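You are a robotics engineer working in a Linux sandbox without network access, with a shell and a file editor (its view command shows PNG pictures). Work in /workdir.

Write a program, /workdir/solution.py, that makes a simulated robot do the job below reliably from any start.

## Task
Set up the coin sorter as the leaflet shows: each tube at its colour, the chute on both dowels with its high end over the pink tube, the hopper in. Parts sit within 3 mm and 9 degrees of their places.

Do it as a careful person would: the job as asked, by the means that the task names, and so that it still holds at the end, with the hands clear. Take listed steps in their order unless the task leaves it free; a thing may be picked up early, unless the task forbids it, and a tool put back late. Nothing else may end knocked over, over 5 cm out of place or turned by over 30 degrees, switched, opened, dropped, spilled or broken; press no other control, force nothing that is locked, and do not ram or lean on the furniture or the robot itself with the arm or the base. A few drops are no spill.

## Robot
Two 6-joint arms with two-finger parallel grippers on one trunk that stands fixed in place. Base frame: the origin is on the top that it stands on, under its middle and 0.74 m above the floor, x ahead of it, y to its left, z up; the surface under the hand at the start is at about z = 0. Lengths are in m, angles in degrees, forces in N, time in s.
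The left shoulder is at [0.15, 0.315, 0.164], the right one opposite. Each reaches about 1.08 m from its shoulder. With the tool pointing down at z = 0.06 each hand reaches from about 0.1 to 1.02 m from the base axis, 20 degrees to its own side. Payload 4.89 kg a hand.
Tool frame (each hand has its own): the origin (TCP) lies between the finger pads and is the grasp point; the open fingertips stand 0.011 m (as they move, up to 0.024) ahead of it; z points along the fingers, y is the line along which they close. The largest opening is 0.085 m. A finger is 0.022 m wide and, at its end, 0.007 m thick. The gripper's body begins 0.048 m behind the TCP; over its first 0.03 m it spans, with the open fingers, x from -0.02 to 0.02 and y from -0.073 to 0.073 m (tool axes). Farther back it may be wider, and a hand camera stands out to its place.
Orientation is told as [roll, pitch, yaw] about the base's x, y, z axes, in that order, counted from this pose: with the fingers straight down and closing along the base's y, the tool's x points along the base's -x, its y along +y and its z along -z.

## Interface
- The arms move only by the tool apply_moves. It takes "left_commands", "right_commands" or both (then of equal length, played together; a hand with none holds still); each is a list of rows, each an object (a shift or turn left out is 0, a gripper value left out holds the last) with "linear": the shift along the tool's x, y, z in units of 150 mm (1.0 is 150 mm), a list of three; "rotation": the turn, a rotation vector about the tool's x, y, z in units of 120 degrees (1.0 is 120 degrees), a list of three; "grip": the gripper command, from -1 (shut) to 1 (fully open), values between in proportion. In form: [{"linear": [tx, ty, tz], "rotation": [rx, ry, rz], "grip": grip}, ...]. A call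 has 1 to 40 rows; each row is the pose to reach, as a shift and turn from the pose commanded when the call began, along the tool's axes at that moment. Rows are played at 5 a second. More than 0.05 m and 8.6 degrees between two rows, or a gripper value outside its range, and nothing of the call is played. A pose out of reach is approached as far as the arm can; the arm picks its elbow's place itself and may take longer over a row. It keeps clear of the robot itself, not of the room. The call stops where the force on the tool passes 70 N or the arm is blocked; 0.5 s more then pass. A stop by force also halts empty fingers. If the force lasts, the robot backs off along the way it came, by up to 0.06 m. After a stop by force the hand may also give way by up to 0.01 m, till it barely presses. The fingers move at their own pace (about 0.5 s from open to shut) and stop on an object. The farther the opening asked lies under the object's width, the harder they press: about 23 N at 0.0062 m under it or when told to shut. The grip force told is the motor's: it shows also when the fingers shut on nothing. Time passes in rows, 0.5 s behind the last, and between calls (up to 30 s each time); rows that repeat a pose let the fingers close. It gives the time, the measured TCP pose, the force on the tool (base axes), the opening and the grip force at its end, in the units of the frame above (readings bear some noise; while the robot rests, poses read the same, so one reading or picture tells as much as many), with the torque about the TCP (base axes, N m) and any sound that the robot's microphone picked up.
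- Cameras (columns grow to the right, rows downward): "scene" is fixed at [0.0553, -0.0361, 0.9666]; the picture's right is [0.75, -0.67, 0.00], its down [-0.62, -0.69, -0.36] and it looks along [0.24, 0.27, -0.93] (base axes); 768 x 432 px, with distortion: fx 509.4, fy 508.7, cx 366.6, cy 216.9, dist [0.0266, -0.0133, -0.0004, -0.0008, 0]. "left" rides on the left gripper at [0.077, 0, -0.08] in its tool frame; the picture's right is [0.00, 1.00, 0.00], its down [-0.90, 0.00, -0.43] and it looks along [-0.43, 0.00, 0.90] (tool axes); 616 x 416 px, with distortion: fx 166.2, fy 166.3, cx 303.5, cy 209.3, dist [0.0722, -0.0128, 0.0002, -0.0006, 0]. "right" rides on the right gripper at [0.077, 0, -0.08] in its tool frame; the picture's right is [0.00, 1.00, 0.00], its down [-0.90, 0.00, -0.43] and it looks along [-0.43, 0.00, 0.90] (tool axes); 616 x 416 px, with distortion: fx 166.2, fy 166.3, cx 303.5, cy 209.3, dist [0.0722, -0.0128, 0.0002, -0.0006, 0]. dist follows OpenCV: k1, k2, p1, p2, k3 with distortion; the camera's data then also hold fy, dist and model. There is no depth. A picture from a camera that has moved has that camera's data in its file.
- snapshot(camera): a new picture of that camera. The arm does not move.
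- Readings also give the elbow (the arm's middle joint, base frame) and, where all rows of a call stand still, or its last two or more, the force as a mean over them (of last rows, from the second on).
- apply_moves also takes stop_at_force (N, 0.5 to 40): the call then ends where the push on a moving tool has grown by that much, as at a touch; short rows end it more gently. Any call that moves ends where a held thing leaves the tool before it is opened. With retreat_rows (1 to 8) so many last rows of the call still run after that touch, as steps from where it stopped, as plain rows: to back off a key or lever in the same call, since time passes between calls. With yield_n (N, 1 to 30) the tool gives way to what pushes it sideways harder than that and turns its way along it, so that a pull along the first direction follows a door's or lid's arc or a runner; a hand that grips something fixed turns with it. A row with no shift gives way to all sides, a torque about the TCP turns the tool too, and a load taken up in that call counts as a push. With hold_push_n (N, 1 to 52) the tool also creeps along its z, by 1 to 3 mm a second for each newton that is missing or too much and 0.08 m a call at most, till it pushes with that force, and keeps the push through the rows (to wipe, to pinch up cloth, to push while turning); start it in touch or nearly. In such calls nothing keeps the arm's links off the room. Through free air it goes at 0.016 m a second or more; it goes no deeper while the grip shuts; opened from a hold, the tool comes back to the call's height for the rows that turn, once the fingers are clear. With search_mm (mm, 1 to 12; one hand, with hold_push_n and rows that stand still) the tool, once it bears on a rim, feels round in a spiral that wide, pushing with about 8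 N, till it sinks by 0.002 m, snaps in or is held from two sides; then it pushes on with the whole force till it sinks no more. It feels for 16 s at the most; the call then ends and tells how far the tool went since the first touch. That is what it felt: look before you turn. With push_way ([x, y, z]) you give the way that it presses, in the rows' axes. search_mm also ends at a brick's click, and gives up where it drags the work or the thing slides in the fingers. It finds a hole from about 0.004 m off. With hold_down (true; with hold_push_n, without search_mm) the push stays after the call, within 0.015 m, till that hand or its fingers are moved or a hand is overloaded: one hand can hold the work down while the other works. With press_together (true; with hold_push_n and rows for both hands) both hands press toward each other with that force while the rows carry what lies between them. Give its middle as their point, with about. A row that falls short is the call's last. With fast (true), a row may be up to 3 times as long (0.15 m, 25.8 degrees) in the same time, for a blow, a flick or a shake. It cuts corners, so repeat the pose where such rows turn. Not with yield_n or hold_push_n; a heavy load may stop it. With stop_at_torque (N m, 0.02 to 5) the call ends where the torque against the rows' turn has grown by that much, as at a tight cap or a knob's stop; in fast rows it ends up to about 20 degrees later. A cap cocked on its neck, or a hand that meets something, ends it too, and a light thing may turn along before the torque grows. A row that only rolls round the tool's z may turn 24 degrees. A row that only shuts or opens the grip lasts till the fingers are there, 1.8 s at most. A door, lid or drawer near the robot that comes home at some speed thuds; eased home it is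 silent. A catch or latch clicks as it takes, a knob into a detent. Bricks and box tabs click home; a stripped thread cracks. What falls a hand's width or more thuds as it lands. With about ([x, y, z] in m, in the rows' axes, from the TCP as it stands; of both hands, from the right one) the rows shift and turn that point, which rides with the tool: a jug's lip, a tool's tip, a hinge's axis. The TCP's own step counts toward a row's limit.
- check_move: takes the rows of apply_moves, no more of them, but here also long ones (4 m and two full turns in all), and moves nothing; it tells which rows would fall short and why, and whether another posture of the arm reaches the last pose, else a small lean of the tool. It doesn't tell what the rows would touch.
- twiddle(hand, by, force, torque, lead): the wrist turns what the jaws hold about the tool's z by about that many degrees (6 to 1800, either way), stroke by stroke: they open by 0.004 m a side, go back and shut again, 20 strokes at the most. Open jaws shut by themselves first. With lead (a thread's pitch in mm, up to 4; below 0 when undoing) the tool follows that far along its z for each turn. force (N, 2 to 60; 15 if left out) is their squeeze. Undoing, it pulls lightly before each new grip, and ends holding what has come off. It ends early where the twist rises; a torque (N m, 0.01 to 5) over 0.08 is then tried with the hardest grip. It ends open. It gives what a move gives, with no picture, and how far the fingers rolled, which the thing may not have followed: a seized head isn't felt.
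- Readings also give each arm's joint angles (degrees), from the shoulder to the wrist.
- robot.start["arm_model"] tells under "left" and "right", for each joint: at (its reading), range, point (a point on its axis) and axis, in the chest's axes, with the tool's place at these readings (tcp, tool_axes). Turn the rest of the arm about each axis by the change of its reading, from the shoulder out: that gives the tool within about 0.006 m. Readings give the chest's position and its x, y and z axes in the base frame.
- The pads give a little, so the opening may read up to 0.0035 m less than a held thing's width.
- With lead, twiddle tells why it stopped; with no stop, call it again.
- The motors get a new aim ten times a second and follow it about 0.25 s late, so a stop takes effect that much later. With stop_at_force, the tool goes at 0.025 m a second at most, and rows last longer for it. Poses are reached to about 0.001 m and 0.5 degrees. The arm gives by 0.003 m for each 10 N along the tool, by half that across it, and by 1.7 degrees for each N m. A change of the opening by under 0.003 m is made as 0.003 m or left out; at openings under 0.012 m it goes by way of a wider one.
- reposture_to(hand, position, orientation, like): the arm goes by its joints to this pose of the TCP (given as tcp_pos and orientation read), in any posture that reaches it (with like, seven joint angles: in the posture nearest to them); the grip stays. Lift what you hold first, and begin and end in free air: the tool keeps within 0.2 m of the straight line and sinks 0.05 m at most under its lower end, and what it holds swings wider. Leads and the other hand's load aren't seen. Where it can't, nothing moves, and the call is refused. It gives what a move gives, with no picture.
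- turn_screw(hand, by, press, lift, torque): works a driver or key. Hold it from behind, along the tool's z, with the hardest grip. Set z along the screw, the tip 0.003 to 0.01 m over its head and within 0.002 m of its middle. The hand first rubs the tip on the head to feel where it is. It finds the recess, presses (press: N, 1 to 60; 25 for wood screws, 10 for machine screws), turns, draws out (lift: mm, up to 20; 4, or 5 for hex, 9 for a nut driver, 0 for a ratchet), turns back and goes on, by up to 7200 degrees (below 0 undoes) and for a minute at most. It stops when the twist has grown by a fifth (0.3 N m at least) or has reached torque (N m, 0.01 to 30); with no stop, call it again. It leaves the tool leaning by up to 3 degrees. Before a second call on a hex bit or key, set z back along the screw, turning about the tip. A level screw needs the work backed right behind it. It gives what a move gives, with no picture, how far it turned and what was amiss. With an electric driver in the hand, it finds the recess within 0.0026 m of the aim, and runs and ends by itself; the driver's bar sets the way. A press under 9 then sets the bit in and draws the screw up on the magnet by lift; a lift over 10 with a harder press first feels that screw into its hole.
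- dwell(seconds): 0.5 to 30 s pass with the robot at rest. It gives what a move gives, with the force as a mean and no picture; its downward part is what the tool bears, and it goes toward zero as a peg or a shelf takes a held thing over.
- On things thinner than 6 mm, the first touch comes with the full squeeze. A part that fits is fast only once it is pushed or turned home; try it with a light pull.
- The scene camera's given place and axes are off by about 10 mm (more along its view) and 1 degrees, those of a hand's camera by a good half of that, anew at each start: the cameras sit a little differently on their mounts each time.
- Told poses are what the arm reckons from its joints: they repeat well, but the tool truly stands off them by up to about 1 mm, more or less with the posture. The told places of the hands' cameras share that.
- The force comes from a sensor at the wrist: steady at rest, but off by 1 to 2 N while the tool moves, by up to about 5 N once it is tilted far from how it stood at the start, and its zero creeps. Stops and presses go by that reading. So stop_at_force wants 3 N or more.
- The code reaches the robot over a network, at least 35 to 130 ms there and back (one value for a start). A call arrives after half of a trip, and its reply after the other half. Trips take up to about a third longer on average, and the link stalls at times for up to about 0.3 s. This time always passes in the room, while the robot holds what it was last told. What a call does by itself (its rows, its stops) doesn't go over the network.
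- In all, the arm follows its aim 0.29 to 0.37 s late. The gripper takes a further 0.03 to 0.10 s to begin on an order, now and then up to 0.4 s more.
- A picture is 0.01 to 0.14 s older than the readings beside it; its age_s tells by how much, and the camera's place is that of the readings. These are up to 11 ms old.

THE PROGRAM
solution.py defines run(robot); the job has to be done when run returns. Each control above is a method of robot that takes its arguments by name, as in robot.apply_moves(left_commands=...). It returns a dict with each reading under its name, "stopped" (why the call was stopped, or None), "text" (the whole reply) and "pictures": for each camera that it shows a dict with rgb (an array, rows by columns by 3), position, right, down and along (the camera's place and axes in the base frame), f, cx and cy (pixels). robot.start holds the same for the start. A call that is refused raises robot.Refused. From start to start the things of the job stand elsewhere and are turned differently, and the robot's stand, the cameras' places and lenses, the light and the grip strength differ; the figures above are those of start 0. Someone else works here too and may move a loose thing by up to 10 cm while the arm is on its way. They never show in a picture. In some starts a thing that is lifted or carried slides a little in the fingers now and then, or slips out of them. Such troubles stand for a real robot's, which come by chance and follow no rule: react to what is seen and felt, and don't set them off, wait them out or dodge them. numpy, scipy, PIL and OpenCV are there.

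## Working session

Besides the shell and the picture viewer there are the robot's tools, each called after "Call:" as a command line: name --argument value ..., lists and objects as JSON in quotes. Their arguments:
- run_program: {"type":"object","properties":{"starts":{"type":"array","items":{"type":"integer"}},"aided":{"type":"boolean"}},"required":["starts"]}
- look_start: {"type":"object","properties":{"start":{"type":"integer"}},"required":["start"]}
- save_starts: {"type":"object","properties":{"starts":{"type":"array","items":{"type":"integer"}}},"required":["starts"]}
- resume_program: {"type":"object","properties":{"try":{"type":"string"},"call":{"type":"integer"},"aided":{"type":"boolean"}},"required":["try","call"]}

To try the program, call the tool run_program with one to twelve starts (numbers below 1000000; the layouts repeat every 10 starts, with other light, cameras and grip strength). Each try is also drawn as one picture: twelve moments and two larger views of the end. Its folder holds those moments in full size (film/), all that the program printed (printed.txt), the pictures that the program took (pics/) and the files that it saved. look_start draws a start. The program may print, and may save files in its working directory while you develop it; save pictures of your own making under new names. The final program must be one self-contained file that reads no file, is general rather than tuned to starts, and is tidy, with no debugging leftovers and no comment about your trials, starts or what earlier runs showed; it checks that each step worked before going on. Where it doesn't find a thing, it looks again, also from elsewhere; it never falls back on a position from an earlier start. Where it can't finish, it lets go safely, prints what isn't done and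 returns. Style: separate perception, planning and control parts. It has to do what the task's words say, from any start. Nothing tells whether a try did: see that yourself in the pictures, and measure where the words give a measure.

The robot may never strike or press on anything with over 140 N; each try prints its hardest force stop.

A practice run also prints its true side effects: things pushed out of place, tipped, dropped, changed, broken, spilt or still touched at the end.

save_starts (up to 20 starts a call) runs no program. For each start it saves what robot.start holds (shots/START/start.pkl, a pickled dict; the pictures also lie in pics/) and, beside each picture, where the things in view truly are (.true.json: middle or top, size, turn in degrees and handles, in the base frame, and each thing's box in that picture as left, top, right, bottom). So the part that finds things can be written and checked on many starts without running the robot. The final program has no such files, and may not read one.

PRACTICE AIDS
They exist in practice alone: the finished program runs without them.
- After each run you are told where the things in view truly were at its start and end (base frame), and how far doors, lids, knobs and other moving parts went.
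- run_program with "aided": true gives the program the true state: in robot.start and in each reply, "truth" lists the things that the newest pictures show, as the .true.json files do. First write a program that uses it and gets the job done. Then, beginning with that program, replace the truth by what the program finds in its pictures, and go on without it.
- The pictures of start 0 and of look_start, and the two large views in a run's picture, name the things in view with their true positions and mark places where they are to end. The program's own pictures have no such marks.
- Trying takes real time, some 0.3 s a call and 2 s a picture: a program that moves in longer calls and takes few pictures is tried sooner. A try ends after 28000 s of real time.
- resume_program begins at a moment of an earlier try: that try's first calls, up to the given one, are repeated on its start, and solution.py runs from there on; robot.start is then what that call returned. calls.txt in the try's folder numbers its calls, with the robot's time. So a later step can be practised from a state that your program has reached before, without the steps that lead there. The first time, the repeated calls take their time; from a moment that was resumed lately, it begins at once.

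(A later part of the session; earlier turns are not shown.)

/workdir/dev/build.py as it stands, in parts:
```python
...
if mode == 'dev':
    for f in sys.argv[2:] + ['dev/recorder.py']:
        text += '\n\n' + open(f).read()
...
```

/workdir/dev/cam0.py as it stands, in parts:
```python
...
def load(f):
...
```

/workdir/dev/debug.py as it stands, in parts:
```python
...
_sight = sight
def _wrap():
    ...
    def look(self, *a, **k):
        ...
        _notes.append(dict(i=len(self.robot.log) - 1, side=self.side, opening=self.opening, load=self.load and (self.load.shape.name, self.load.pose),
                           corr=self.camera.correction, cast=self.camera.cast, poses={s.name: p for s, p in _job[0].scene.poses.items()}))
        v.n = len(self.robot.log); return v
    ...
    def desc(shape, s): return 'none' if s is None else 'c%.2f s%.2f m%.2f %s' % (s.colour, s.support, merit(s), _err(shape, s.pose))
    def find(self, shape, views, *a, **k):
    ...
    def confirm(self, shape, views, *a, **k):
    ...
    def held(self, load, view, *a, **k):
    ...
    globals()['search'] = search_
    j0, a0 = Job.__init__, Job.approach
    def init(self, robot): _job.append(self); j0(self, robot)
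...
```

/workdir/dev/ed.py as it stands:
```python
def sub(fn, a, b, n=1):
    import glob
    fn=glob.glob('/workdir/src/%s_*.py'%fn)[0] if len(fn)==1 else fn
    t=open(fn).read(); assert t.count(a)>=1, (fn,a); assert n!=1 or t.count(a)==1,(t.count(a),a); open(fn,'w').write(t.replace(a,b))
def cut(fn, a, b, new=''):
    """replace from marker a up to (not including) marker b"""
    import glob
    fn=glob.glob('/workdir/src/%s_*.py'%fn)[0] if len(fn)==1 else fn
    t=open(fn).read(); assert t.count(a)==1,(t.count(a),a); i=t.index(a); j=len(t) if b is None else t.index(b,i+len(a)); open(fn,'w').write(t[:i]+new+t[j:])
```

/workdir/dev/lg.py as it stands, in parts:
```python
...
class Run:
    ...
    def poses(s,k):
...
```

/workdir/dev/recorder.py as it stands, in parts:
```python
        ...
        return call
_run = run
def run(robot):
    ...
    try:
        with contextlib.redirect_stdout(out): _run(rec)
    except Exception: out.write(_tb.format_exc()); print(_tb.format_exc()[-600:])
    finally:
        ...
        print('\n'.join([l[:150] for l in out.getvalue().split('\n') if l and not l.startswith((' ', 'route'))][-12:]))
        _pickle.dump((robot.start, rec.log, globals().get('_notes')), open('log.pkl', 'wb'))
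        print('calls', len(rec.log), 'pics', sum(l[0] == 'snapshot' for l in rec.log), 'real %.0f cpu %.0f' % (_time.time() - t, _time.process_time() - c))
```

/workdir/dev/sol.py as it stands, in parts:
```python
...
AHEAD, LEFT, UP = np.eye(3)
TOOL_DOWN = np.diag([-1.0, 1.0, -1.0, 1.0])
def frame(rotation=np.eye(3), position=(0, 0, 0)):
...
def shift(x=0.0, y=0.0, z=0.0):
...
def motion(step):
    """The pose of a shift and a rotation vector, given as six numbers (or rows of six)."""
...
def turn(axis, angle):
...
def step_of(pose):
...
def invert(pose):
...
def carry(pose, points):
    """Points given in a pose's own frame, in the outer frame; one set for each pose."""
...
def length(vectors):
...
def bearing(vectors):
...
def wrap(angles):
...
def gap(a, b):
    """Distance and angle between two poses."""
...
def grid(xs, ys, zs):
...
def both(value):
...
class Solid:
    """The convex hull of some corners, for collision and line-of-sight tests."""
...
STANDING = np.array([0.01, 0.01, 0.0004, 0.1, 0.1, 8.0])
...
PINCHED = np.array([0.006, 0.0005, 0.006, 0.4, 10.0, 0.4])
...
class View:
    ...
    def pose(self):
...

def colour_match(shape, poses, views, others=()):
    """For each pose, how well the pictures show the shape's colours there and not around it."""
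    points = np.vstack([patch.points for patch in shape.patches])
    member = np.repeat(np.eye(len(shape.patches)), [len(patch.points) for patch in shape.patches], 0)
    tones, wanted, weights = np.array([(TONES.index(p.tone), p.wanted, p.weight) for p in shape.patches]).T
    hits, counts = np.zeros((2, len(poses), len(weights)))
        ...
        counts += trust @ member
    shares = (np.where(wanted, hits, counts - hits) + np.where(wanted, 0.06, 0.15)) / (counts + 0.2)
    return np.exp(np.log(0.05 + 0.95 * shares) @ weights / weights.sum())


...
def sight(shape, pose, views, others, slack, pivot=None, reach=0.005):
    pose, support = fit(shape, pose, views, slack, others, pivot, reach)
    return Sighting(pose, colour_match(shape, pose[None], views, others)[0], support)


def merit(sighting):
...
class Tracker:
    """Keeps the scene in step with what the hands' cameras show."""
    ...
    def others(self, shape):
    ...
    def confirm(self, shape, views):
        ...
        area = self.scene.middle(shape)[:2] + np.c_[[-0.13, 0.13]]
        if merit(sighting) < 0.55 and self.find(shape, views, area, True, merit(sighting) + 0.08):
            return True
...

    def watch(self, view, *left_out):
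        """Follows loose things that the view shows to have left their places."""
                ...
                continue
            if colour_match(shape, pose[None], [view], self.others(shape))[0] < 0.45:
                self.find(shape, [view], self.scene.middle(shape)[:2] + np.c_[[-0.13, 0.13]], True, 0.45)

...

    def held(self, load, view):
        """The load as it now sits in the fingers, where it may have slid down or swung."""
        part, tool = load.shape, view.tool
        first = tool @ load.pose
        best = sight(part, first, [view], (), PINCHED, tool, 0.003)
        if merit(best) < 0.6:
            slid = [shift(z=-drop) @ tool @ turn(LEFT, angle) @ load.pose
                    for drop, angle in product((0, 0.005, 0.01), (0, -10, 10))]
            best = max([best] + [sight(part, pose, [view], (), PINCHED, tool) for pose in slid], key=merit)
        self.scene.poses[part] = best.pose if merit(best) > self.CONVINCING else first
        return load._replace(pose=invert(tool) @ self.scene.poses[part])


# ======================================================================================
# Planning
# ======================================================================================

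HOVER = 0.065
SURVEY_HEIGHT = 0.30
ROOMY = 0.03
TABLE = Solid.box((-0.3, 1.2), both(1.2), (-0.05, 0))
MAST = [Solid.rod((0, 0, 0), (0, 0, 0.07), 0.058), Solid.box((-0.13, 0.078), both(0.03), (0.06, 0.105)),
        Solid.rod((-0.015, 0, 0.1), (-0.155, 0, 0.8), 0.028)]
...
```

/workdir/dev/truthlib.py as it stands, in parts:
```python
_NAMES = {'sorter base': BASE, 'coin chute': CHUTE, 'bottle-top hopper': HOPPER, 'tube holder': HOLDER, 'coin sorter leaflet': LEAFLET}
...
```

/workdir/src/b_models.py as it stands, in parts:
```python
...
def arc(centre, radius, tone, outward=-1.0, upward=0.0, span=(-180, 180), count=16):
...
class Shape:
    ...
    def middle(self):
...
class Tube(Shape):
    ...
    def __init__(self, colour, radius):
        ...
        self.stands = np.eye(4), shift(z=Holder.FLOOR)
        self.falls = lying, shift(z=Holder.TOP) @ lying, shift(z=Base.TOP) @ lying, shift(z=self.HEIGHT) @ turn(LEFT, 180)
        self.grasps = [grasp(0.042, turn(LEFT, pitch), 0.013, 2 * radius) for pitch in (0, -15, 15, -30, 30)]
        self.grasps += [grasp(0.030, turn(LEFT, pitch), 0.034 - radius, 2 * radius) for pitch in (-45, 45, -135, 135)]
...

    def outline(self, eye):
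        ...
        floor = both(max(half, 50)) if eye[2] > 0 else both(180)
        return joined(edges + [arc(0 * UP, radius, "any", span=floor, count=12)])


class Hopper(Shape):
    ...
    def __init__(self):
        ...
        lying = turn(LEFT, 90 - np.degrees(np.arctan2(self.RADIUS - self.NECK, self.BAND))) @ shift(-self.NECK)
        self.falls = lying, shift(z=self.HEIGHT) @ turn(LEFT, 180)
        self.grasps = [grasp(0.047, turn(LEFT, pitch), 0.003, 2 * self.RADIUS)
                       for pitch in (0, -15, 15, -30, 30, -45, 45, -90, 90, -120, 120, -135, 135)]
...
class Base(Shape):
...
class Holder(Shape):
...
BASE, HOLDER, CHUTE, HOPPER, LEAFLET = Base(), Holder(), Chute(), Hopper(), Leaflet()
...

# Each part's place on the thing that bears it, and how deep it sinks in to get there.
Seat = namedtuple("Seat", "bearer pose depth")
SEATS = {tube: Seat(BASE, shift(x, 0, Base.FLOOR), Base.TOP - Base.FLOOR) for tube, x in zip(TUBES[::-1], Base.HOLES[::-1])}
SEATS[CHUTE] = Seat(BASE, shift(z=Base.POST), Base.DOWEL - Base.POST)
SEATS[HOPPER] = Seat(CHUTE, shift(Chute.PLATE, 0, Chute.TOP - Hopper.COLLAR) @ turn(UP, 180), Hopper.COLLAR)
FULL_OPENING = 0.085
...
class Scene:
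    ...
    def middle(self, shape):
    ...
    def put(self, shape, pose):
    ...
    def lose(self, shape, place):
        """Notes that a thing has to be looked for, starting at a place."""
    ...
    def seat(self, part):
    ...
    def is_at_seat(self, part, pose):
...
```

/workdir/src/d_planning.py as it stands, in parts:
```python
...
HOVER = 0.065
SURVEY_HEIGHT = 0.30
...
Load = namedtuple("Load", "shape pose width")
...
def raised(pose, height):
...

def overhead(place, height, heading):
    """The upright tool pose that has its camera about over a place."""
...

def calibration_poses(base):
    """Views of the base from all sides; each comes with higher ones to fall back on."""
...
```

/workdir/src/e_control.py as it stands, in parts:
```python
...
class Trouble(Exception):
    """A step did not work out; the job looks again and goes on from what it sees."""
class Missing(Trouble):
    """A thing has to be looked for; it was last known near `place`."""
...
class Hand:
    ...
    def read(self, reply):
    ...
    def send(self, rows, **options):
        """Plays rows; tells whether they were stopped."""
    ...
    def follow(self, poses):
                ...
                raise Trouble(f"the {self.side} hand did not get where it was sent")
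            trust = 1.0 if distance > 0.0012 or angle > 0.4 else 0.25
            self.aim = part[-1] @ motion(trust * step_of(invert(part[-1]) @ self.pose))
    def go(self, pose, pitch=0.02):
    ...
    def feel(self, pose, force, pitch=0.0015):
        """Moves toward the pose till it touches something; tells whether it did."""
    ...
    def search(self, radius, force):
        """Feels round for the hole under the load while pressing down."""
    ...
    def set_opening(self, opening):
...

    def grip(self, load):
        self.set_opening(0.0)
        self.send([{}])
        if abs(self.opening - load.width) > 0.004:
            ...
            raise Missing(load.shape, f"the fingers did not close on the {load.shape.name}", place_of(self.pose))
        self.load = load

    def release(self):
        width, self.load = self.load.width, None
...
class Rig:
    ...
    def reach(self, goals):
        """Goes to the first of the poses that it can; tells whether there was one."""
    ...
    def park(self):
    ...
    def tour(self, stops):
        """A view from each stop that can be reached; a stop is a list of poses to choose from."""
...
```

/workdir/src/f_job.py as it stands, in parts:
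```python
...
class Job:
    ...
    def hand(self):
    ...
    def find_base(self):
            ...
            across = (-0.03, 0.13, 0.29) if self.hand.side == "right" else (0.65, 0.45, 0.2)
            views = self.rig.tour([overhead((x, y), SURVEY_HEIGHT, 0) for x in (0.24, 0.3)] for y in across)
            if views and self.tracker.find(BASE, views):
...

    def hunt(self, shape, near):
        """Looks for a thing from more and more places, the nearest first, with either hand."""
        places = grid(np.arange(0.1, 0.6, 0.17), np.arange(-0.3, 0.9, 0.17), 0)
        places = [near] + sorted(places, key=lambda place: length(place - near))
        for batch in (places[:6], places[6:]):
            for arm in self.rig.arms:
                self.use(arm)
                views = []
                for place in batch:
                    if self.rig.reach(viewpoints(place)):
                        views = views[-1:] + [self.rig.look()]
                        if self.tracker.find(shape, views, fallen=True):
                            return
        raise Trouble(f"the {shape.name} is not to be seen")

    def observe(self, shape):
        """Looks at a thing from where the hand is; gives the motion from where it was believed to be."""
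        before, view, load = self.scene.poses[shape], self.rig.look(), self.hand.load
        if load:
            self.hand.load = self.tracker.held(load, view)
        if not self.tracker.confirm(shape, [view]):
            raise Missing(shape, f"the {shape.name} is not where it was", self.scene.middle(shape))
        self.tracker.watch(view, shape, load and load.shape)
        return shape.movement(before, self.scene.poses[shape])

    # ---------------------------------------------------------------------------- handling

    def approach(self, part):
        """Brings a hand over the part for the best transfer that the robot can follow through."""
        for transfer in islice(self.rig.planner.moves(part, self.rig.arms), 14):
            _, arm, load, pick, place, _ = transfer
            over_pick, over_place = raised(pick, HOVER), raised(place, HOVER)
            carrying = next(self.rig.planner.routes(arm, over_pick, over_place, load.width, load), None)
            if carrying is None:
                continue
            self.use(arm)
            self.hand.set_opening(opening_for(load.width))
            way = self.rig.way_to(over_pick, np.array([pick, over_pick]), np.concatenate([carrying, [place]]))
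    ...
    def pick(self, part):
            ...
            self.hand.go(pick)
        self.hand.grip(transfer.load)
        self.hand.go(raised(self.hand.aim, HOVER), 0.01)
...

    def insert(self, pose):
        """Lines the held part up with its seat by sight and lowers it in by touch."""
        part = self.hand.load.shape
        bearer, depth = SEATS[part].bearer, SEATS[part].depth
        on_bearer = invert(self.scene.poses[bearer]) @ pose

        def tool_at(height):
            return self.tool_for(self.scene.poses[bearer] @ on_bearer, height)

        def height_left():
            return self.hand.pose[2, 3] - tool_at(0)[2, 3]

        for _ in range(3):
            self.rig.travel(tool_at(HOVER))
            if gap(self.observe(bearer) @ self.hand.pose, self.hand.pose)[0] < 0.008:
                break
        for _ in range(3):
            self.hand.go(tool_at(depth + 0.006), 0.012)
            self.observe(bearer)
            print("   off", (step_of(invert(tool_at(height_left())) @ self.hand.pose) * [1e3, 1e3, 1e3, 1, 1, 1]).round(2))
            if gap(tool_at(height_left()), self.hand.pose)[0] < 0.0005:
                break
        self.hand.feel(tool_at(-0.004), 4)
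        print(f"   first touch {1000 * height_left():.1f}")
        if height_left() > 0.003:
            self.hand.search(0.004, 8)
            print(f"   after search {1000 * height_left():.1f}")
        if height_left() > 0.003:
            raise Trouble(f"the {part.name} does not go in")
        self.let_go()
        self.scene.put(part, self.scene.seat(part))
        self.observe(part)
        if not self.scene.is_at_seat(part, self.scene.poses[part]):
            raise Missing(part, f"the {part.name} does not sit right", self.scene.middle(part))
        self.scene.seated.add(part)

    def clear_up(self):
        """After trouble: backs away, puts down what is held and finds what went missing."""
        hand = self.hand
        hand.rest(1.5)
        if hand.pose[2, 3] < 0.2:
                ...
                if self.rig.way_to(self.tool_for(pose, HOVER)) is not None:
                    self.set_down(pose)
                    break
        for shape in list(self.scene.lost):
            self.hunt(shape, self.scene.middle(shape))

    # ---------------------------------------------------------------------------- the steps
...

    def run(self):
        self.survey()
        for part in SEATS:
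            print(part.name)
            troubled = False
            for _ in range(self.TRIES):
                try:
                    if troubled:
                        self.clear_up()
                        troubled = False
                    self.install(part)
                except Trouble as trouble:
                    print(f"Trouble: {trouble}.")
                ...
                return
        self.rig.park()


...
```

View /workdir/dev/a.png

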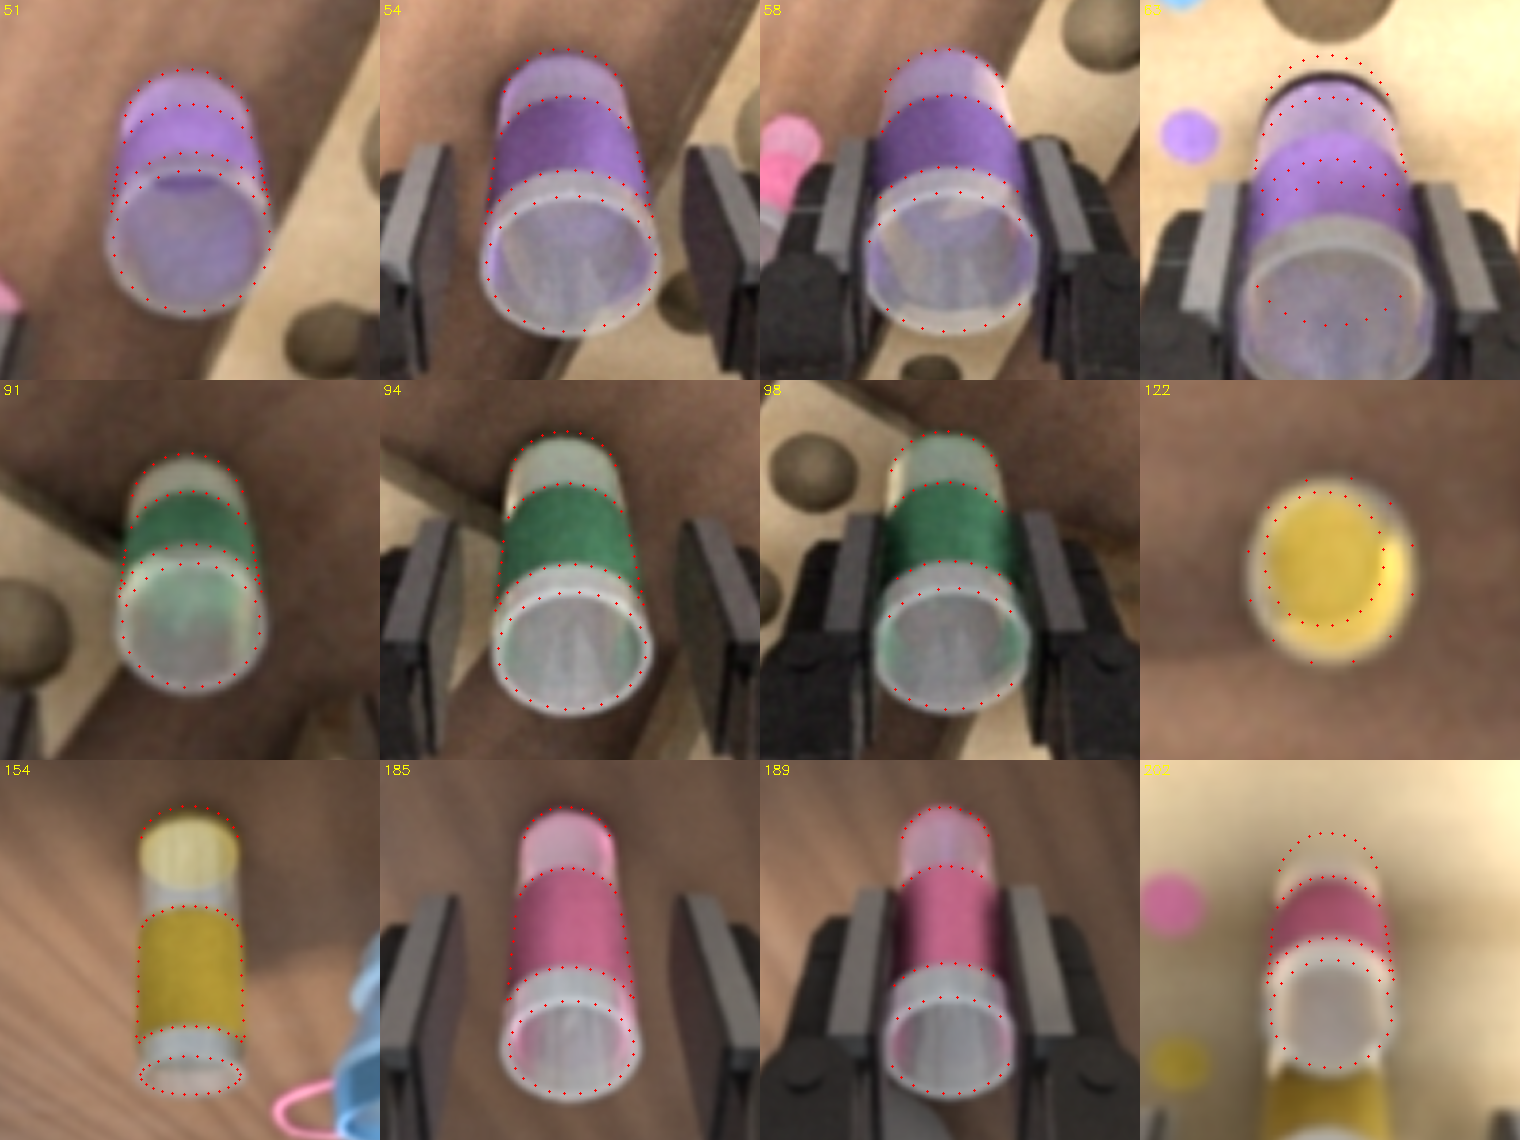

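```bash
cd /workdir
python - <<'E'
import sys; sys.path.insert(0,'/workdir/dev')
from ed import *
sub('b','[arc(0 * UP, radius, "any", span=floor, count=12)]','[arc(0.0015 * UP, radius, "any", span=floor, count=12)]')
sub('b','''        self.falls = lying, shift(z=Holder.TOP) @ lying, shift(z=Base.TOP) @ lying, shift(z=self.HEIGHT) @ turn(LEFT, 180)
''','''        self.falls = (lying, shift(z=Holder.TOP) @ lying, shift(z=Base.TOP) @ lying, shift(z=self.HEIGHT) @ turn(LEFT, 180),
                      shift(z=Holder.TOP), shift(z=Base.FLOOR), shift(z=Base.TOP))
''')
sub('b','''        self.falls = lying, shift(z=self.HEIGHT) @ turn(LEFT, 180)
''','''        self.falls = lying, shift(z=self.HEIGHT) @ turn(LEFT, 180)
''')
sub('c','def colour_match(shape, poses, views, others=()):','def colour_match(shape, poses, views, others=(), doubt=0.3):')
sub('c','''how well the pictures show the shape's colours there and not around it."""''','''how well the pictures show the shape's colours there and not around it.

    A coloured patch that no picture shows counts as a match of `doubt`.
    """''')
sub('c','np.where(wanted, 0.06, 0.15)','0.2 * np.where(wanted, doubt, 0.75)')
sub('c','colour_match(shape, pose[None], views, others)[0], support)','colour_match(shape, pose[None], views, others, 0.65)[0], support)')
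sub('c','colour_match(shape, pose[None], [view], self.others(shape))[0] < 0.45','colour_match(shape, pose[None], [view], self.others(shape), 0.65)[0] < 0.45')
sub('c','if merit(sighting) < 0.55 and','if merit(sighting) < self.CONVINCING + 0.06 and')
cut('c','    def held(self, load, view):',None,'''    def held(self, load, view):
        """The load as it now sits in the fingers, where it may have slid down or swung."""
        part, tool = load.shape, view.tool
        kept = sight(part, tool @ load.pose, [view], (), PINCHED / 1000, tool)
        best = sight(part, kept.pose, [view], (), PINCHED, tool, 0.003)
        if best.support < 0.5:
            sweep = np.degrees(0.008 / np.abs(carry(load.pose, part.skin)).max())
            slid = [shift(z=-drop) @ tool @ turn(LEFT, sweep * steps) @ load.pose
                    for drop, steps in product((0, 0.005, 0.01), range(-3, 4))]
            best = max([best] + [sight(part, pose, [view], (), PINCHED, tool) for pose in slid], key=merit)
        has_slid = best.support > kept.support + 0.1 and merit(best) > self.CONVINCING
        self.scene.poses[part] = (best if has_slid else kept).pose
        return load._replace(pose=invert(tool) @ self.scene.poses[part])

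    def review(self, views):
        """The seated parts that the views do not show in their seats."""
        def sits(part):
            sighting = sight(part, self.scene.seat(part), views, self.others(part), STANDING)
            return merit(sighting) > self.CONVINCING and self.scene.is_at_seat(part, sighting.pose)

        return [part for part in SEATS if part in self.scene.seated and not sits(part)]
''')
sub('e','''trust = 1.0 if distance > 0.0012 or angle > 0.4 else 0.25''','''trust = 1.0 if distance > 0.0012 or angle > 0.6 else 0.6''')
sub('e','''    def grip(self, load):
        self.set_opening(0.0)
''','''    def grip(self, load, pose):
        """Closes on a part that was seen at a pose; the fingers bring it to their middle."""
        self.set_opening(0.0)
''')
sub('e','''        self.load = load

''','''        offset = step_of(invert(self.pose) @ pose @ invert(load.pose))
        self.load = load._replace(pose=motion(offset * (1, 0, 1, 0, 1, 0)) @ load.pose)

''')
cut('d','def overhead(','def calibration_poses','''def viewpoint(place, height, heading, aside=0.0):
    """The upright tool pose whose camera looks along a heading at a place, from some way aside."""
    return shift(place[0], place[1], height) @ turn(UP, heading) @ shift(0.07 - aside) @ TOOL_DOWN


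def viewpoints(place, heights=(0.17, 0.24, 0.3), headings=(0, 90, -90, 180), aside=0.0):
    return [viewpoint(place, height, heading, aside) for height in heights for heading in headings]


def glances(place):
    """Two close, slanting views of a place, from different sides."""
    return [viewpoints(place, (0.13, 0.18, 0.25), headings, 0.09) for headings in ((0, 180, 30, -150), (90, -90, 120, -60))]


def side_views(base):
    """Two views of the base's long side, which show the tubes under the chute."""
    across = wrap(bearing(base[:, 1]) + np.array([0, 180]))
    across = across[np.argsort(np.abs(across))]
    return [[viewpoint(carry(base, x * AHEAD), height, heading, aside)
             for heading, aside, height in product(across, (0.16, 0.12, 0.2), (0.17, 0.26))] for x in both(0.06)]


''')
sub('f','overhead((x, y), SURVEY_HEIGHT, 0)','viewpoint((x, y), SURVEY_HEIGHT, 0)')
cut('f','    def hunt(self','    def observe(self','''    def hunt(self, shape, near):
        """Looks for a thing from more and more places, the nearest first, with either hand."""
        places = grid(np.arange(0.1, 0.6, 0.17), np.arange(-0.3, 0.9, 0.17), 0)
        places = [near] + sorted(places, key=lambda place: length(place - near))
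        for batch in (places[:5], places[5:]):
            for arm in self.rig.arms:
                self.use(arm)
                self.hand.set_opening(FULL_OPENING)
                views = []
                for place in batch:
                    views = views[-1:] + self.rig.tour([viewpoints(place)])
                    if views and self.tracker.find(shape, views, fallen=True) and self.inspect(shape):
                        return
        raise Missing(shape, f"the {shape.name} is not to be seen", near)

    def inspect(self, shape):
        """Makes out from close by how a thing that was found rests; tells whether it is really there."""
        place = self.scene.middle(shape)
        views = self.rig.tour(side_views(self.scene.poses[BASE]) if shape is BASE else glances(place))
        for view in views:
            self.tracker.watch(view, shape)
        if views and not self.tracker.find(shape, views, place[:2] + np.c_[[-0.05, 0.05]], True):
            self.scene.lose(shape, place)
        elif shape in SEATS and self.scene.is_at_seat(shape, self.scene.poses[shape]):
            self.scene.seated.add(shape)
        return shape not in self.scene.lost

    def review(self):
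        """Checks from the side that the seated parts still sit right."""
        self.hand.set_opening(FULL_OPENING)
        views = self.rig.tour(side_views(self.scene.poses[BASE]))
        if not views or not self.tracker.confirm(BASE, views):
            raise Missing(BASE, "the base is not where it was", self.scene.middle(BASE))
        for part in self.tracker.review(views):
            print("   review fails", part.name)

''')
sub('f','self.hand.grip(transfer.load)','self.hand.grip(transfer.load, pick @ transfer.load.pose)')
cut('f','    def insert(self','    def clear_up(self','''    def insert(self, pose):
        """Lines the held part up with its seat by sight and lowers it in by touch."""
        part = self.hand.load.shape
        bearer, _, depth, aside = SEATS[part]
        on_bearer = invert(self.scene.poses[bearer]) @ pose

        def tool_at(height, side=0.0):
            return self.tool_for(self.scene.poses[bearer] @ shift(y=side) @ on_bearer, height)

        def height_left():
            return self.hand.pose[2, 3] - tool_at(0)[2, 3]

        for _ in range(3):
            if not self.rig.reach(tool_at(HOVER, side) for side in sorted(both(aside), key=lambda y: tool_at(0, y)[0, 3])):
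                raise Trouble(f"there is no way to bring the {part.name} over its seat")
            if gap(self.observe(bearer) @ self.hand.pose, self.hand.pose)[0] < 0.008:
                break
        self.hand.go(tool_at(HOVER))
        self.hand.go(tool_at(depth + 0.006), 0.012)
        if aside:
            self.hand.load = self.tracker.held(self.hand.load, self.rig.look())
        else:
            self.observe(bearer)
        print("   off", (step_of(invert(tool_at(height_left())) @ self.hand.pose) * [1e3, 1e3, 1e3, 1, 1, 1]).round(2))
        self.hand.go(tool_at(depth + 0.003))
        self.hand.feel(tool_at(-0.004), 4)
        print(f"   first touch {1000 * height_left():.1f}")
        if height_left() > 0.003:
            self.rig.look()
            self.hand.search(0.004, 8)
            print(f"   after search {1000 * height_left():.1f}")
            self.rig.look()
        if height_left() > 0.003:
            raise SystemExit
            raise Trouble(f"the {part.name} does not go in")
        self.let_go()
        self.scene.put(part, self.scene.seat(part))
        self.observe(part)
        if not self.scene.is_at_seat(part, self.scene.poses[part]):
            raise Missing(part, f"the {part.name} does not sit right", self.scene.middle(part))
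        self.scene.seated.add(part)

''')
sub('b','"bearer pose depth")','"bearer pose depth aside", defaults=[0.0])')
sub('b','Base.DOWEL - Base.POST)','Base.DOWEL - Base.POST, 0.07)')
sub('b','''# Each part's place on the thing that bears it, and how deep it sinks in to get there.''','''# Each part's place on the thing that bears it, how deep it sinks in to get there,
# and how far aside it has to be held for the camera to see past it.''')
sub('f','''                    self.set_down(pose)
                    break
''','''                    self.set_down(pose)
                    break
            else:
                raise SystemExit
''')
cut('f','    def run(self):','            print(part.name)','''    def run(self):
        self.survey()
        self.assemble()

    def assemble(self):
        for part in SEATS:
            if part in self.scene.seated:
                continue
            if part is CHUTE:
                self.review()
''')
sub('f','''                    self.install(part)
''','''                    if part not in self.scene.seated:
                        self.install(part)
''')
sub('f','''                return
        self.rig.park()''','''                return
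        self.review()
        self.rig.park()''')
sub('dev/recorder.py','except Exception:','except BaseException:')
sub('dev/debug.py','''poses={s.name: p for s, p in _job[0].scene.poses.items()}))''','''poses={s.name: p for s, p in _job[0].scene.poses.items()}, state=_state()))''')
open('/workdir/dev/debug.py','a').write('''
_SH = {s.name: s for s in _NAMES.values()}
def _state():
    j = _job[0]; sc = j.scene
    return dict(seated=[s.name for s in sc.seated], lost=[s.name for s in sc.lost], clutter=[c.corners for c in sc.clutter], spots=sc.spots, active=j.hand.side,
                hands={h.side: dict(aim=h.aim, pose=h.pose, offset=h.offset, opening=h.opening, cam=dict(vars(h.camera)), load=h.load and (h.load.shape.name,) + tuple(h.load[1:])) for h in (j.rig.hand, j.rig.idle)})
_run0 = run
def _resumed(job): job.assemble()
def run(robot):
    if robot.start.get('time_s', 1) == 0: return _run0(robot)
    import pickle, glob
    name, call = open('/workdir/dev/resume.txt').read().split()
    start, log, notes = pickle.load(open(glob.glob('/workdir/runs/%s*/log.pkl' % name)[0], 'rb'))
    n = [n for n in notes if n['i'] + 1 == int(call)][0]; st = n['state']
    robot.start = start; job = Job(robot); sc = job.scene
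    sc.poses = {_SH[k]: p for k, p in n['poses'].items()}; sc.seated = {_SH[k] for k in st['seated']}; sc.lost = {_SH[k] for k in st['lost']}
    sc.clutter = [Solid(c) for c in st['clutter']]; sc.spots = st['spots']
    if job.hand.side != st['active']: job.rig.hand, job.rig.idle = job.rig.idle, job.rig.hand
    for h in (job.rig.hand, job.rig.idle):
        d = st['hands'][h.side]; h.aim, h.pose, h.offset, h.opening = d['aim'], d['pose'], d['offset'], d['opening']; vars(h.camera).update(d['cam'])
        h.load = d['load'] and Load(_SH[d['load'][0]], *d['load'][1:])
    robot.log.extend([('skipped', {}, {})] * int(call))
    _resumed(job)
''')
sub('dev/recorder.py','''_pickle.dump((robot.start,''','''_pickle.dump((rec.start,''')
sub('dev/debug.py','''    j0, a0 =''','''    r0 = Tracker.review
    def review(self, views):
        for part in SEATS:
            if part in self.scene.seated: print('   [%d] review' % views[-1].n, part.name, desc(part, _sight(part, self.scene.seat(part), views, self.others(part), STANDING)))
        return r0(self, views)
    Tracker.review = review
    j0, a0 =''')
E
dev/mk
```

```text
dev 1787 lines
```

Call:
run_program --starts '[3,5]' --aided true

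```text
start 3: the program ran to its end; ended at 580 s after 342 calls; force stops 0; side effects: none; picture: runs/014_start3/film.png
truly, at the start (base frame, m): sorter base middle [0.342, 0.168, 0.051], turned 97.0 degrees; pink coin tube middle [0.201, 0.178, 0.035], turned 92.0 degrees; yellow coin tube middle [0.128, 0.149, 0.03], turned -104.0 degrees; green coin tube middle [0.233, 0.338, 0.03], turned -34.0 degrees; blue coin tube middle [0.072, 0.178, 0.03], turned 43.0 degrees; purple coin tube middle [0.16, 0.224, 0.03], turned 87.0 degrees; coin chute middle [0.442, 0.41, 0.046], turned 173.0 degrees; bottle-top hopper middle [0.248, -0.086, 0.028], turned -64.0 degrees; coin sorter leaflet middle [0.594, 0.137, 0.133], turned -88.0 degrees; pink plug middle [0.352, -0.152, 0.006], turned -90.0 degrees; tube holder middle [0.201, 0.178, 0.007], turned -88.0 degrees; pink lead middle [0.249, -0.2, 0.003]; pink plug middle [0.352, -0.248, 0.006], turned -90.0 degrees
truly, at the end (base frame, m): sorter base middle [0.341, 0.168, 0.051], turned 97.0 degrees; green coin tube middle [0.339, 0.188, 0.048], turned -43.0 degrees; blue coin tube middle [0.335, 0.224, 0.048], turned 18.0 degrees; purple coin tube middle [0.33, 0.26, 0.048], turned 72.0 degrees; coin chute middle [0.341, 0.168, 0.13], turned 97.0 degrees; bottle-top hopper middle [0.247, -0.086, 0.028], turned -64.0 degrees; pink lead middle [0.249, -0.2, 0.003]; pink plug middle [0.352, -0.152, 0.006], turned -90.0 degrees; pink plug middle [0.352, -0.248, 0.006], turned -90.0 degrees; yellow plug middle [0.352, -0.292, 0.006], turned -90.0 degrees; yellow lead middle [0.248, -0.34, 0.003]; tube holder middle [0.201, 0.178, 0.007], turned -88.0 degrees; yellow plug middle [0.352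, -0.388, 0.006], turned -90.0 degrees; coin sorter leaflet middle [0.594, 0.137, 0.133], turned -88.0 degrees
blue tube
green tube
yellow tube
pink tube
chute
hopper
Trouble: the fingers did not close on the hopper.
Trouble: the fingers did not close on the hopper.
Trouble: the fingers did not close on the hopper.
Trouble: the fingers did not close on the hopper.
Trouble: the fingers did not close on the hopper.
Trouble: the fingers did not close on the hopper.
calls 342 pics 87 real 376 cpu 54

start 5: the program ran to its end; ended at 642 s after 369 calls; force stops 0; side effects: none; picture: runs/014_start5/film.png
truly, at the start (base frame, m): sorter base middle [0.352, 0.146, 0.051], turned 98.0 degrees; pink coin tube middle [0.228, 0.183, 0.035], turned 86.0 degrees; yellow coin tube middle [0.051, 0.13, 0.03], turned -82.0 degrees; green coin tube middle [0.265, 0.397, 0.03], turned -77.0 degrees; blue coin tube middle [0.155, 0.204, 0.03], turned -116.0 degrees; purple coin tube middle [0.149, 0.292, 0.03], turned -7.0 degrees; coin chute middle [0.298, 0.455, 0.046], turned 0.0 degrees; bottle-top hopper middle [0.263, -0.062, 0.028], turned -118.0 degrees; coin sorter leaflet middle [0.574, 0.096, 0.133], turned -85.0 degrees; tube holder middle [0.228, 0.183, 0.007], turned -94.0 degrees; pink plug middle [0.352, -0.152, 0.006], turned -90.0 degrees
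truly, at the end (base frame, m): sorter base middle [0.352, 0.146, 0.051], turned 98.0 degrees; green coin tube middle [0.349, 0.166, 0.048], turned -91.0 degrees; blue coin tube middle [0.343, 0.201, 0.048], turned -143.0 degrees; purple coin tube middle [0.338, 0.237, 0.048], turned -20.0 degrees; coin chute middle [0.352, 0.146, 0.13], turned 99.0 degrees; bottle-top hopper middle [0.263, -0.061, 0.028], turned -118.0 degrees; pink plug middle [0.352, -0.152, 0.006], turned -90.0 degrees; pink lead middle [0.249, -0.2, 0.003]; pink plug middle [0.352, -0.248, 0.006], turned -90.0 degrees; tube holder middle [0.228, 0.183, 0.007], turned -94.0 degrees; yellow plug middle [0.352, -0.292, 0.006], turned -90.0 degrees; yellow lead middle [0.248, -0.34, 0.003]; yellow plug middle [0.352, -0.388, 0.006], turned -90.0 degrees; coin sorter leaflet middle [0.574, 0.096, 0.133], turned -85.0 degrees
blue tube
green tube
yellow tube
pink tube
chute
hopper
Trouble: the fingers did not close on the hopper.
Trouble: the fingers did not close on the hopper.
Trouble: the fingers did not close on the hopper.
Trouble: the fingers did not close on the hopper.
Trouble: the fingers did not close on the hopper.
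Trouble: the fingers did not close on the hopper.
calls 369 pics 94 real 413 cpu 61
```

```bash
cd /workdir && grep -v "find\|confirm.*tube\|held.*tube" runs/014_start3/trace.txt | cut -c1-170 | head -75
```

```text
   [34] calibrate True [ 5.3 -0.9  0.8 -0.6  0.5  0.6] err -1.6 0.3 0.5 yaw -0.52 [0.75 0.72 0.69 0.69 0.76 0.7 ]
purple tube
   approach purple tube right cost 0.8 tilt 0/0 seat 12s
   [52] t124 right {'stop_at_force': 5} [0.1592, 0.2236, 0.0558] F [-0.2, 0.3, 0.4] w 0.046  []
   [60] confirm base True c0.96 s0.74 m0.99 err -1.9 0.5 0.5 yaw -0.56
   [63] confirm base True c0.91 s0.66 m0.88 err -1.6 0.3 0.6 yaw -0.55
   off [ 0.04  0.29 -0.   -0.18  0.2   0.29]
   [65] t141 right {'stop_at_force': 4} [0.3305, 0.2596, 0.0738] F [0.3, 0.3, 1.1] w 0.03 stopped in row 14 (right hand): the force on the tool change []
   first touch 0.0
blue tube
   approach blue tube right cost 0.3 tilt 0/0 seat 2s
   [74] t154 right {'stop_at_force': 5} [0.0716, 0.1779, 0.0558] F [-0.2, 0.3, 0.2] w 0.0456  []
   [82] confirm base True c0.94 s0.76 m1.00 err -1.5 0.3 0.5 yaw -0.52
   [85] confirm base True c0.92 s0.71 m0.92 err -1.7 0.8 0.7 yaw -0.56
   off [ 0.44  0.22  0.   -0.16 -0.02  0.17]
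   [87] t170 right {'stop_at_force': 4} [0.3345, 0.2248, 0.0847] F [-0.1, -0.5, 0.7] w 0.0271 stopped in row 6 (right hand): the force on the tool changed []
   first touch 11.5
   [89] t172 right {'hold_push_n': 8, 'search_mm': 4.0} [0.3346, 0.2243, 0.0741] F [-0.5, 0.3, 2.1] w 0.0271 stopped in row 3 (right hand): it sank and bears again, or i 
   after search 0.9
green tube
   approach green tube right cost 0.6 tilt 0/0 seat 3s
   [99] t187 right {'stop_at_force': 5} [0.2332, 0.3384, 0.0556] F [0.4, 0.2, 0.3] w 0.0408  []
   [107] confirm base True c0.92 s0.73 m0.95 err -1.5 0.5 0.6 yaw -0.51
   [110] confirm base True c0.89 s0.71 m0.90 err -1.4 0.5 0.5 yaw -0.56
   off [ 0.26 -0.17  0.    0.38  0.02  0.12]
   [112] t204 right {'stop_at_force': 4} [0.3393, 0.1894, 0.0738] F [-0.4, 0.4, 1.2] w 0.0248 stopped in row 12 (right hand): the force on the tool change []
   first touch 1.4
yellow tube
   approach yellow tube right cost 0.5 tilt 0/0 seat 2s
   [121] t218 right {'stop_at_force': 5} [0.1277, 0.1491, 0.0553] F [-0.2, 0.4, 0.8] w 0.0408  []
   [129] confirm base True c0.86 s0.62 m0.79 err -1.4 0.6 0.3 yaw -0.49
   [132] confirm base True c0.85 s0.57 m0.74 err -1.3 0.3 0.3 yaw -0.46
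   off [-0.16 -0.34 -0.   -0.2  -0.1   0.01]
   [134] t235 right {'stop_at_force': 4} [0.3432, 0.1533, 0.0737] F [-0.2, 0.2, 0.3] w 0.0223 stopped in row 12 (right hand): the force on the tool change []
   first touch 1.4
pink tube
   approach pink tube right cost 0.4 tilt 0/0 seat 2s
   [143] t248 right {'stop_at_force': 5} [0.2005, 0.1787, 0.06] F [0.0, 0.2, 0.5] w 0.0364  []
   [151] confirm base True c0.86 s0.62 m0.79 err -1.4 0.6 0.4 yaw -0.53
   [154] confirm base True c0.83 s0.56 m0.71 err -1.4 0.5 0.4 yaw -0.47
   off [ 0.11 -0.54  0.   -0.23  0.07 -0.03]
   [156] t265 right {'stop_at_force': 4} [0.3468, 0.1181, 0.0735] F [0.2, -0.3, 0.9] w 0.0199 stopped in row 12 (right hand): the force on the tool change []
   first touch 1.5
   [166] confirm base True c0.83 s0.49 m0.66 err -1.6 0.1 0.6 yaw -0.61
   [166] review purple tube c0.90 s0.60 m0.81 err -0.6 -0.3 0.6
   [166] review blue tube c0.87 s0.49 m0.68 err -1.6 -0.0 0.5
   [166] review green tube c0.84 s0.47 m0.65 err -1.1 0.3 0.7
   [166] review yellow tube c0.88 s0.45 m0.65 err -1.7 0.2 0.7
   [166] review pink tube c0.90 s0.41 m0.64 err -1.2 -0.2 0.6
chute
   [193] calibrate True [-1.6 -2.5  0.5 -0.4  0.4  0.3] err -0.6 -1.0 0.5 yaw -0.63 [0.52 0.49 0.44 0.48 0.56 0.54]
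   approach chute left cost 1.7 tilt 0/0 seat 31s
   [197] confirm chute True c0.87 s0.50 m0.70 err -0.6 -0.9 -0.3 yaw -0.52
   [199] t345 left {'stop_at_force': 5} [0.441, 0.4093, 0.0391] F [-0.1, -0.1, 0.4] w 0.0592  []
   [200] confirm chute True c0.76 s0.36 m0.50 err -0.8 -0.9 -0.3 yaw -0.41
   [204] held chute c0.74 s0.41 m0.52 err -0.6 -1.5 -0.6 yaw -0.38 slid [-0.3  0.7  0.3]
   [207] held chute c0.75 s0.40 m0.52 err -0.1 -0.6 -1.1 yaw -0.61 slid [ 0. -0.  0.]
   [207] confirm base True c0.83 s0.48 m0.65 err -0.5 -1.5 0.4 yaw -0.47
   [210] held chute c0.68 s0.32 m0.42 err -0.2 -0.3 -1.4 yaw -0.61 slid [ 0.  0. -0.]
   off [ 0.06 -0.63  0.    0.01  0.03  0.13]
   [212] t367 left {'stop_at_force': 4} [0.3407, 0.1688, 0.1235] F [0.1, 0.1, 0.0] w 0.0428 stopped in row 18 (left hand): the force on the tool changed []
   first touch -1.4
   [215] confirm chute True c0.81 s0.42 m0.58 err -0.5 -0.0 -0.1 yaw -0.59
hopper
   approach hopper left cost 0.1 tilt 0/0 seat 3s
   [219] confirm hopper True c0.91 s0.39 m0.63 err -0.7 -0.6 1.1
   [221] t381 left {'stop_at_force': 5} [0.2478, -0.0862, 0.0518] F [0.1, -0.1, -0.3] w 0.0744  []
   [222] confirm hopper True c0.83 s0.40 m0.59 err -0.5 -1.0 1.0
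Trouble: the fingers did not close on the hopper.
   approach hopper left cost 0.1 tilt 0/0 seat 5s
   [242] confirm hopper True c0.89 s0.32 m0.55 err -0.4 -0.5 -0.1
   [244] t419 left {'stop_at_force': 5} [0.2475, -0.087, 0.0503] F [0.0, 0.0, 0.1] w 0.074  []
   [245] confirm hopper True c0.81 s0.42 m0.58 err -0.5 -1.0 0.4
Trouble: the fingers did not close on the hopper.
   approach hopper left cost 0.1 tilt 0/0 seat 5s
```

```bash
cd /workdir && sed -n '/^pink tube/,$p' runs/014_start5/trace.txt | cut -c1-170 | head -50; python - <<'E'
import pickle
for r in ('014_start3','014_start5'):
    s,log,notes=pickle.load(open(f'/workdir/runs/{r}/log.pkl','rb'))
    for i,(n,kw,rep) in enumerate(log):
        if n=='apply_moves':
            side='left' if 'left_commands' in kw else 'right'; row=kw[side+'_commands'][0]
            if row.get('grip')==-1: print(r,i+1,side,rep[side+'_gripper_width'],log[i+1][2][side+'_gripper_width'],rep[side+'_grasp_force'],log[i+1][2][side+'_grasp_force'],rep[side+'_tcp_pos'])
E
```

```text
pink tube
   approach pink tube right cost 0.4 tilt 0/0 seat 2s
   [163] confirm pink tube True c0.86 s0.26 m0.48 err 1.6 -0.0 -0.3
   [165] t297 right {'stop_at_force': 5} [0.2294, 0.1834, 0.0602] F [-0.1, 0.0, 0.6] w 0.036  []
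   [166] confirm pink tube True c0.94 s0.37 m0.63 err 1.2 0.0 -0.1
   [170] held pink tube c0.78 s0.30 m0.47 err 0.5 -0.7 0.1 slid [ 0.  0. -0.]
   [173] held pink tube c0.79 s0.45 m0.59 err 1.0 -0.8 1.0 slid [ 0.8 -0.9 -1.2]
   [173] confirm base True c0.85 s0.52 m0.69 err 0.8 0.1 0.2 yaw 0.58
   [176] held pink tube c0.74 s0.53 m0.61 err 0.1 -0.5 0.8 tilt 0.3/1 slid [0. 0. 0.]
   [176] confirm base True c0.79 s0.46 m0.60 err 0.4 0.1 0.4 yaw 0.60
   off [ 0.07  0.08  0.    0.02  0.13 -0.1 ]
   [178] t314 right {'stop_at_force': 4} [0.3595, 0.0957, 0.073] F [0.5, 0.1, 0.4] w 0.0205 stopped in row 12 (right hand): the force on the tool change []
   first touch 0.7
   [181] find pink tube 1 False c0.67 s0.19 m0.33 err -1.0 4.3 -13.0 0.3s
   [181] confirm pink tube True c0.66 s0.30 m0.40 err 0.3 -1.0 0.4
   [188] confirm base True c0.75 s0.42 m0.54 err 0.1 -0.0 0.2 yaw 0.44
   [188] review purple tube c0.89 s0.41 m0.64 err 0.4 -0.4 -0.1
   [188] review blue tube c0.89 s0.30 m0.54 err 1.0 0.2 -0.0
   [188] review green tube c0.81 s0.30 m0.49 err 0.9 0.1 0.0
   [188] review yellow tube c0.86 s0.29 m0.51 err 0.4 -0.2 0.2
   [188] review pink tube c0.87 s0.25 m0.47 err -0.2 -0.5 0.3
chute
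   [215] calibrate True [ 0.1 -0.6 11.6  0.1  0.2  0.3] err -1.1 1.1 -0.1 yaw 0.52 [0.49 0.49 0.45 0.51 0.63 0.52]
   approach chute left cost 3.3 tilt 0/0 seat 36s
   [220] confirm chute True c0.84 s0.56 m0.72 err -0.5 0.4 -0.3 yaw 0.29
   [222] t403 left {'stop_at_force': 5} [0.2881, 0.5327, 0.0401] F [-0.3, -0.9, -0.3] w 0.0591  []
   [223] confirm chute True c0.74 s0.36 m0.49 err -0.2 -0.0 -1.0 yaw 0.16
   [227] held chute c0.71 s0.28 m0.42 err -0.4 0.1 -1.2 yaw 0.48 slid [0. 0. 0.]
   [231] held chute c0.72 s0.34 m0.46 err -0.2 1.5 -1.0 yaw -0.39 slid [ 0. -0.  0.]
   [231] confirm base True c0.82 s0.50 m0.66 err -0.8 1.0 -0.3 yaw 0.61
   [234] held chute c0.70 s0.34 m0.45 err -0.8 1.7 -0.6 yaw 0.62 slid [ 0. -0.  0.]
   off [ 0.53  0.03 -0.   -0.27 -0.12 -0.09]
   [236] t427 left {'stop_at_force': 4} [0.3528, 0.1459, 0.1412] F [-1.2, -0.2, 1.1] w 0.0432 stopped in row 5 (left hand): the force on the tool changed  []
   first touch 16.1
   [238] t431 left {'hold_push_n': 8, 'search_mm': 4.0} [0.352, 0.1463, 0.1243] F [-0.8, -0.4, 0.3] w 0.0432 stopped in row 3 (left hand): it sank and bears again, or is 
   after search -0.8
   [242] confirm chute True c0.80 s0.40 m0.56 err -0.4 0.9 -0.2 yaw -0.37
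hopper
   approach hopper left cost 0.1 tilt 0/0 seat 3s
   [246] confirm hopper True c0.91 s0.51 m0.74 err -0.4 2.2 1.2
   [248] t446 left {'stop_at_force': 5} [0.2634, -0.0602, 0.0517] F [-0.2, 0.2, 0.2] w 0.0742  []
   [249] confirm hopper True c0.84 s0.39 m0.58 err -0.5 1.5 0.1
Trouble: the fingers did not close on the hopper.
   [259] find hopper 1 True c0.73 s0.60 m0.65 err -0.7 1.4 -0.1 0.4s
   [265] find hopper 2 True c0.87 s0.32 m0.53 err -0.5 0.8 -0.8 0.5s
   approach hopper left cost 0.1 tilt 0/0 seat 4s
   [270] confirm hopper True c0.90 s0.39 m0.62 err -1.0 1.6 0.1
   [272] t485 left {'stop_at_force': 5} [0.2624, -0.061, 0.051] F [-1.1, -1.1, -0.7] w 0.0742  []
   [273] confirm hopper True c0.84 s0.41 m0.60 err -0.7 1.6 0.3
Trouble: the fingers did not close on the hopper.
014_start3 54 right 0.03 0.03 41.5 41.4 [0.1592, 0.2236, 0.056]
014_start3 76 right 0.0271 0.0271 41.7 41.7 [0.0716, 0.178, 0.056]
014_start3 101 right 0.0248 0.0248 41.9 42.0 [0.2332, 0.3384, 0.056]
014_start3 123 right 0.0223 0.0223 41.5 42.0 [0.1277, 0.1491, 0.0554]
014_start3 145 right 0.0199 0.0199 41.6 41.5 [0.2004, 0.1787, 0.0602]
014_start3 201 left 0.0432 0.0432 40.4 40.6 [0.441, 0.4094, 0.0395]
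014_start3 223 left 0.0496 0.0496 37.9 37.9 [0.2477, -0.086, 0.0534]
014_start3 246 left 0.0496 0.0496 39.6 39.4 [0.2473, -0.0873, 0.0526]
014_start3 270 left 0.0496 0.0496 38.2 38.0 [0.2468, -0.0868, 0.0525]
014_start3 293 left 0.0496 0.0496 38.4 38.1 [0.2467, -0.0862, 0.0529]
014_start3 317 left 0.0496 0.0496 39.0 38.4 [0.2463, -0.087, 0.053]
014_start3 340 left 0.0496 0.0496 39.1 39.0 [0.2467, -0.0861, 0.0526]
014_start5 76 right 0.03 0.03 21.0 20.8 [0.1868, 0.3452, 0.0547]
014_start5 98 right 0.0277 0.0277 20.3 20.5 [0.1552, 0.2035, 0.0548]
014_start5 120 right 0.0251 0.0251 20.8 20.9 [0.2654, 0.3971, 0.0549]
014_start5 145 right 0.0228 0.0228 20.9 20.5 [0.0511, 0.1293, 0.0559]
014_start5 167 right 0.0205 0.0205 20.6 20.7 [0.2294, 0.1835, 0.0598]
014_start5 224 left 0.0432 0.0432 20.8 20.6 [0.2882, 0.5326, 0.0401]
014_start5 251 left 0.0515 0.0515 18.9 18.4 [0.2626, -0.0607, 0.0521]
014_start5 274 left 0.0515 0.0515 17.8 17.4 [0.2625, -0.0609, 0.0524]
014_start5 297 left 0.0512 0.0512 20.3 20.1 [0.2627, -0.0605, 0.0523]
014_start5 320 left 0.0515 0.0515 17.8 18.4 [0.2629, -0.061, 0.0516]
014_start5 344 left 0.0515 0.0515 19.0 18.9 [0.2624, -0.0608, 0.0512]
014_start5 367 left 0.0515 0.0515 19.0 18.4 [0.2628, -0.0602, 0.0521]
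```

```bash
cd /workdir && echo "014_start3 222" > dev/resume.txt && cat > dev/x1.py <<'E'
def _resumed(job):
    h = job.hand; base = h.aim
    for dz in (0.0, 0.005, 0.009):
        h.go(raised(base, dz)); h.look()
        for w in (0.056, 0.052, 0.0):
            h.set_opening(w); h.send([{}]); r = h.robot.log[-1][2]
            print(dz, w, h.opening, r['left_grasp_force'], r['left_contact_force'], r['left_tcp_pos'], len(h.robot.log) + 1, [l for l in r['text'].split('\n') if not l.startswith(('left','right','chest','time'))]); h.look()
        h.go(raised(h.aim, 0.03)); h.look(); print('lifted', h.opening, _RAW[HOPPER]['centre'], h.pose[:3,3].round(4)); h.go(raised(base, dz))
        h.set_opening(0.074)
E
dev/mk dev/x1.py; sed -i 's/\[-12:\]/[-_SHOWN:]/; s/^_run = run/_run = run; _SHOWN = globals().get("_SHOWN", 8)/' dev/recorder.py; echo '_SHOWN=16' >> dev/x1.py; dev/mk dev/x1.py
```

```text
dev 1798 lines
dev 1799 lines
```

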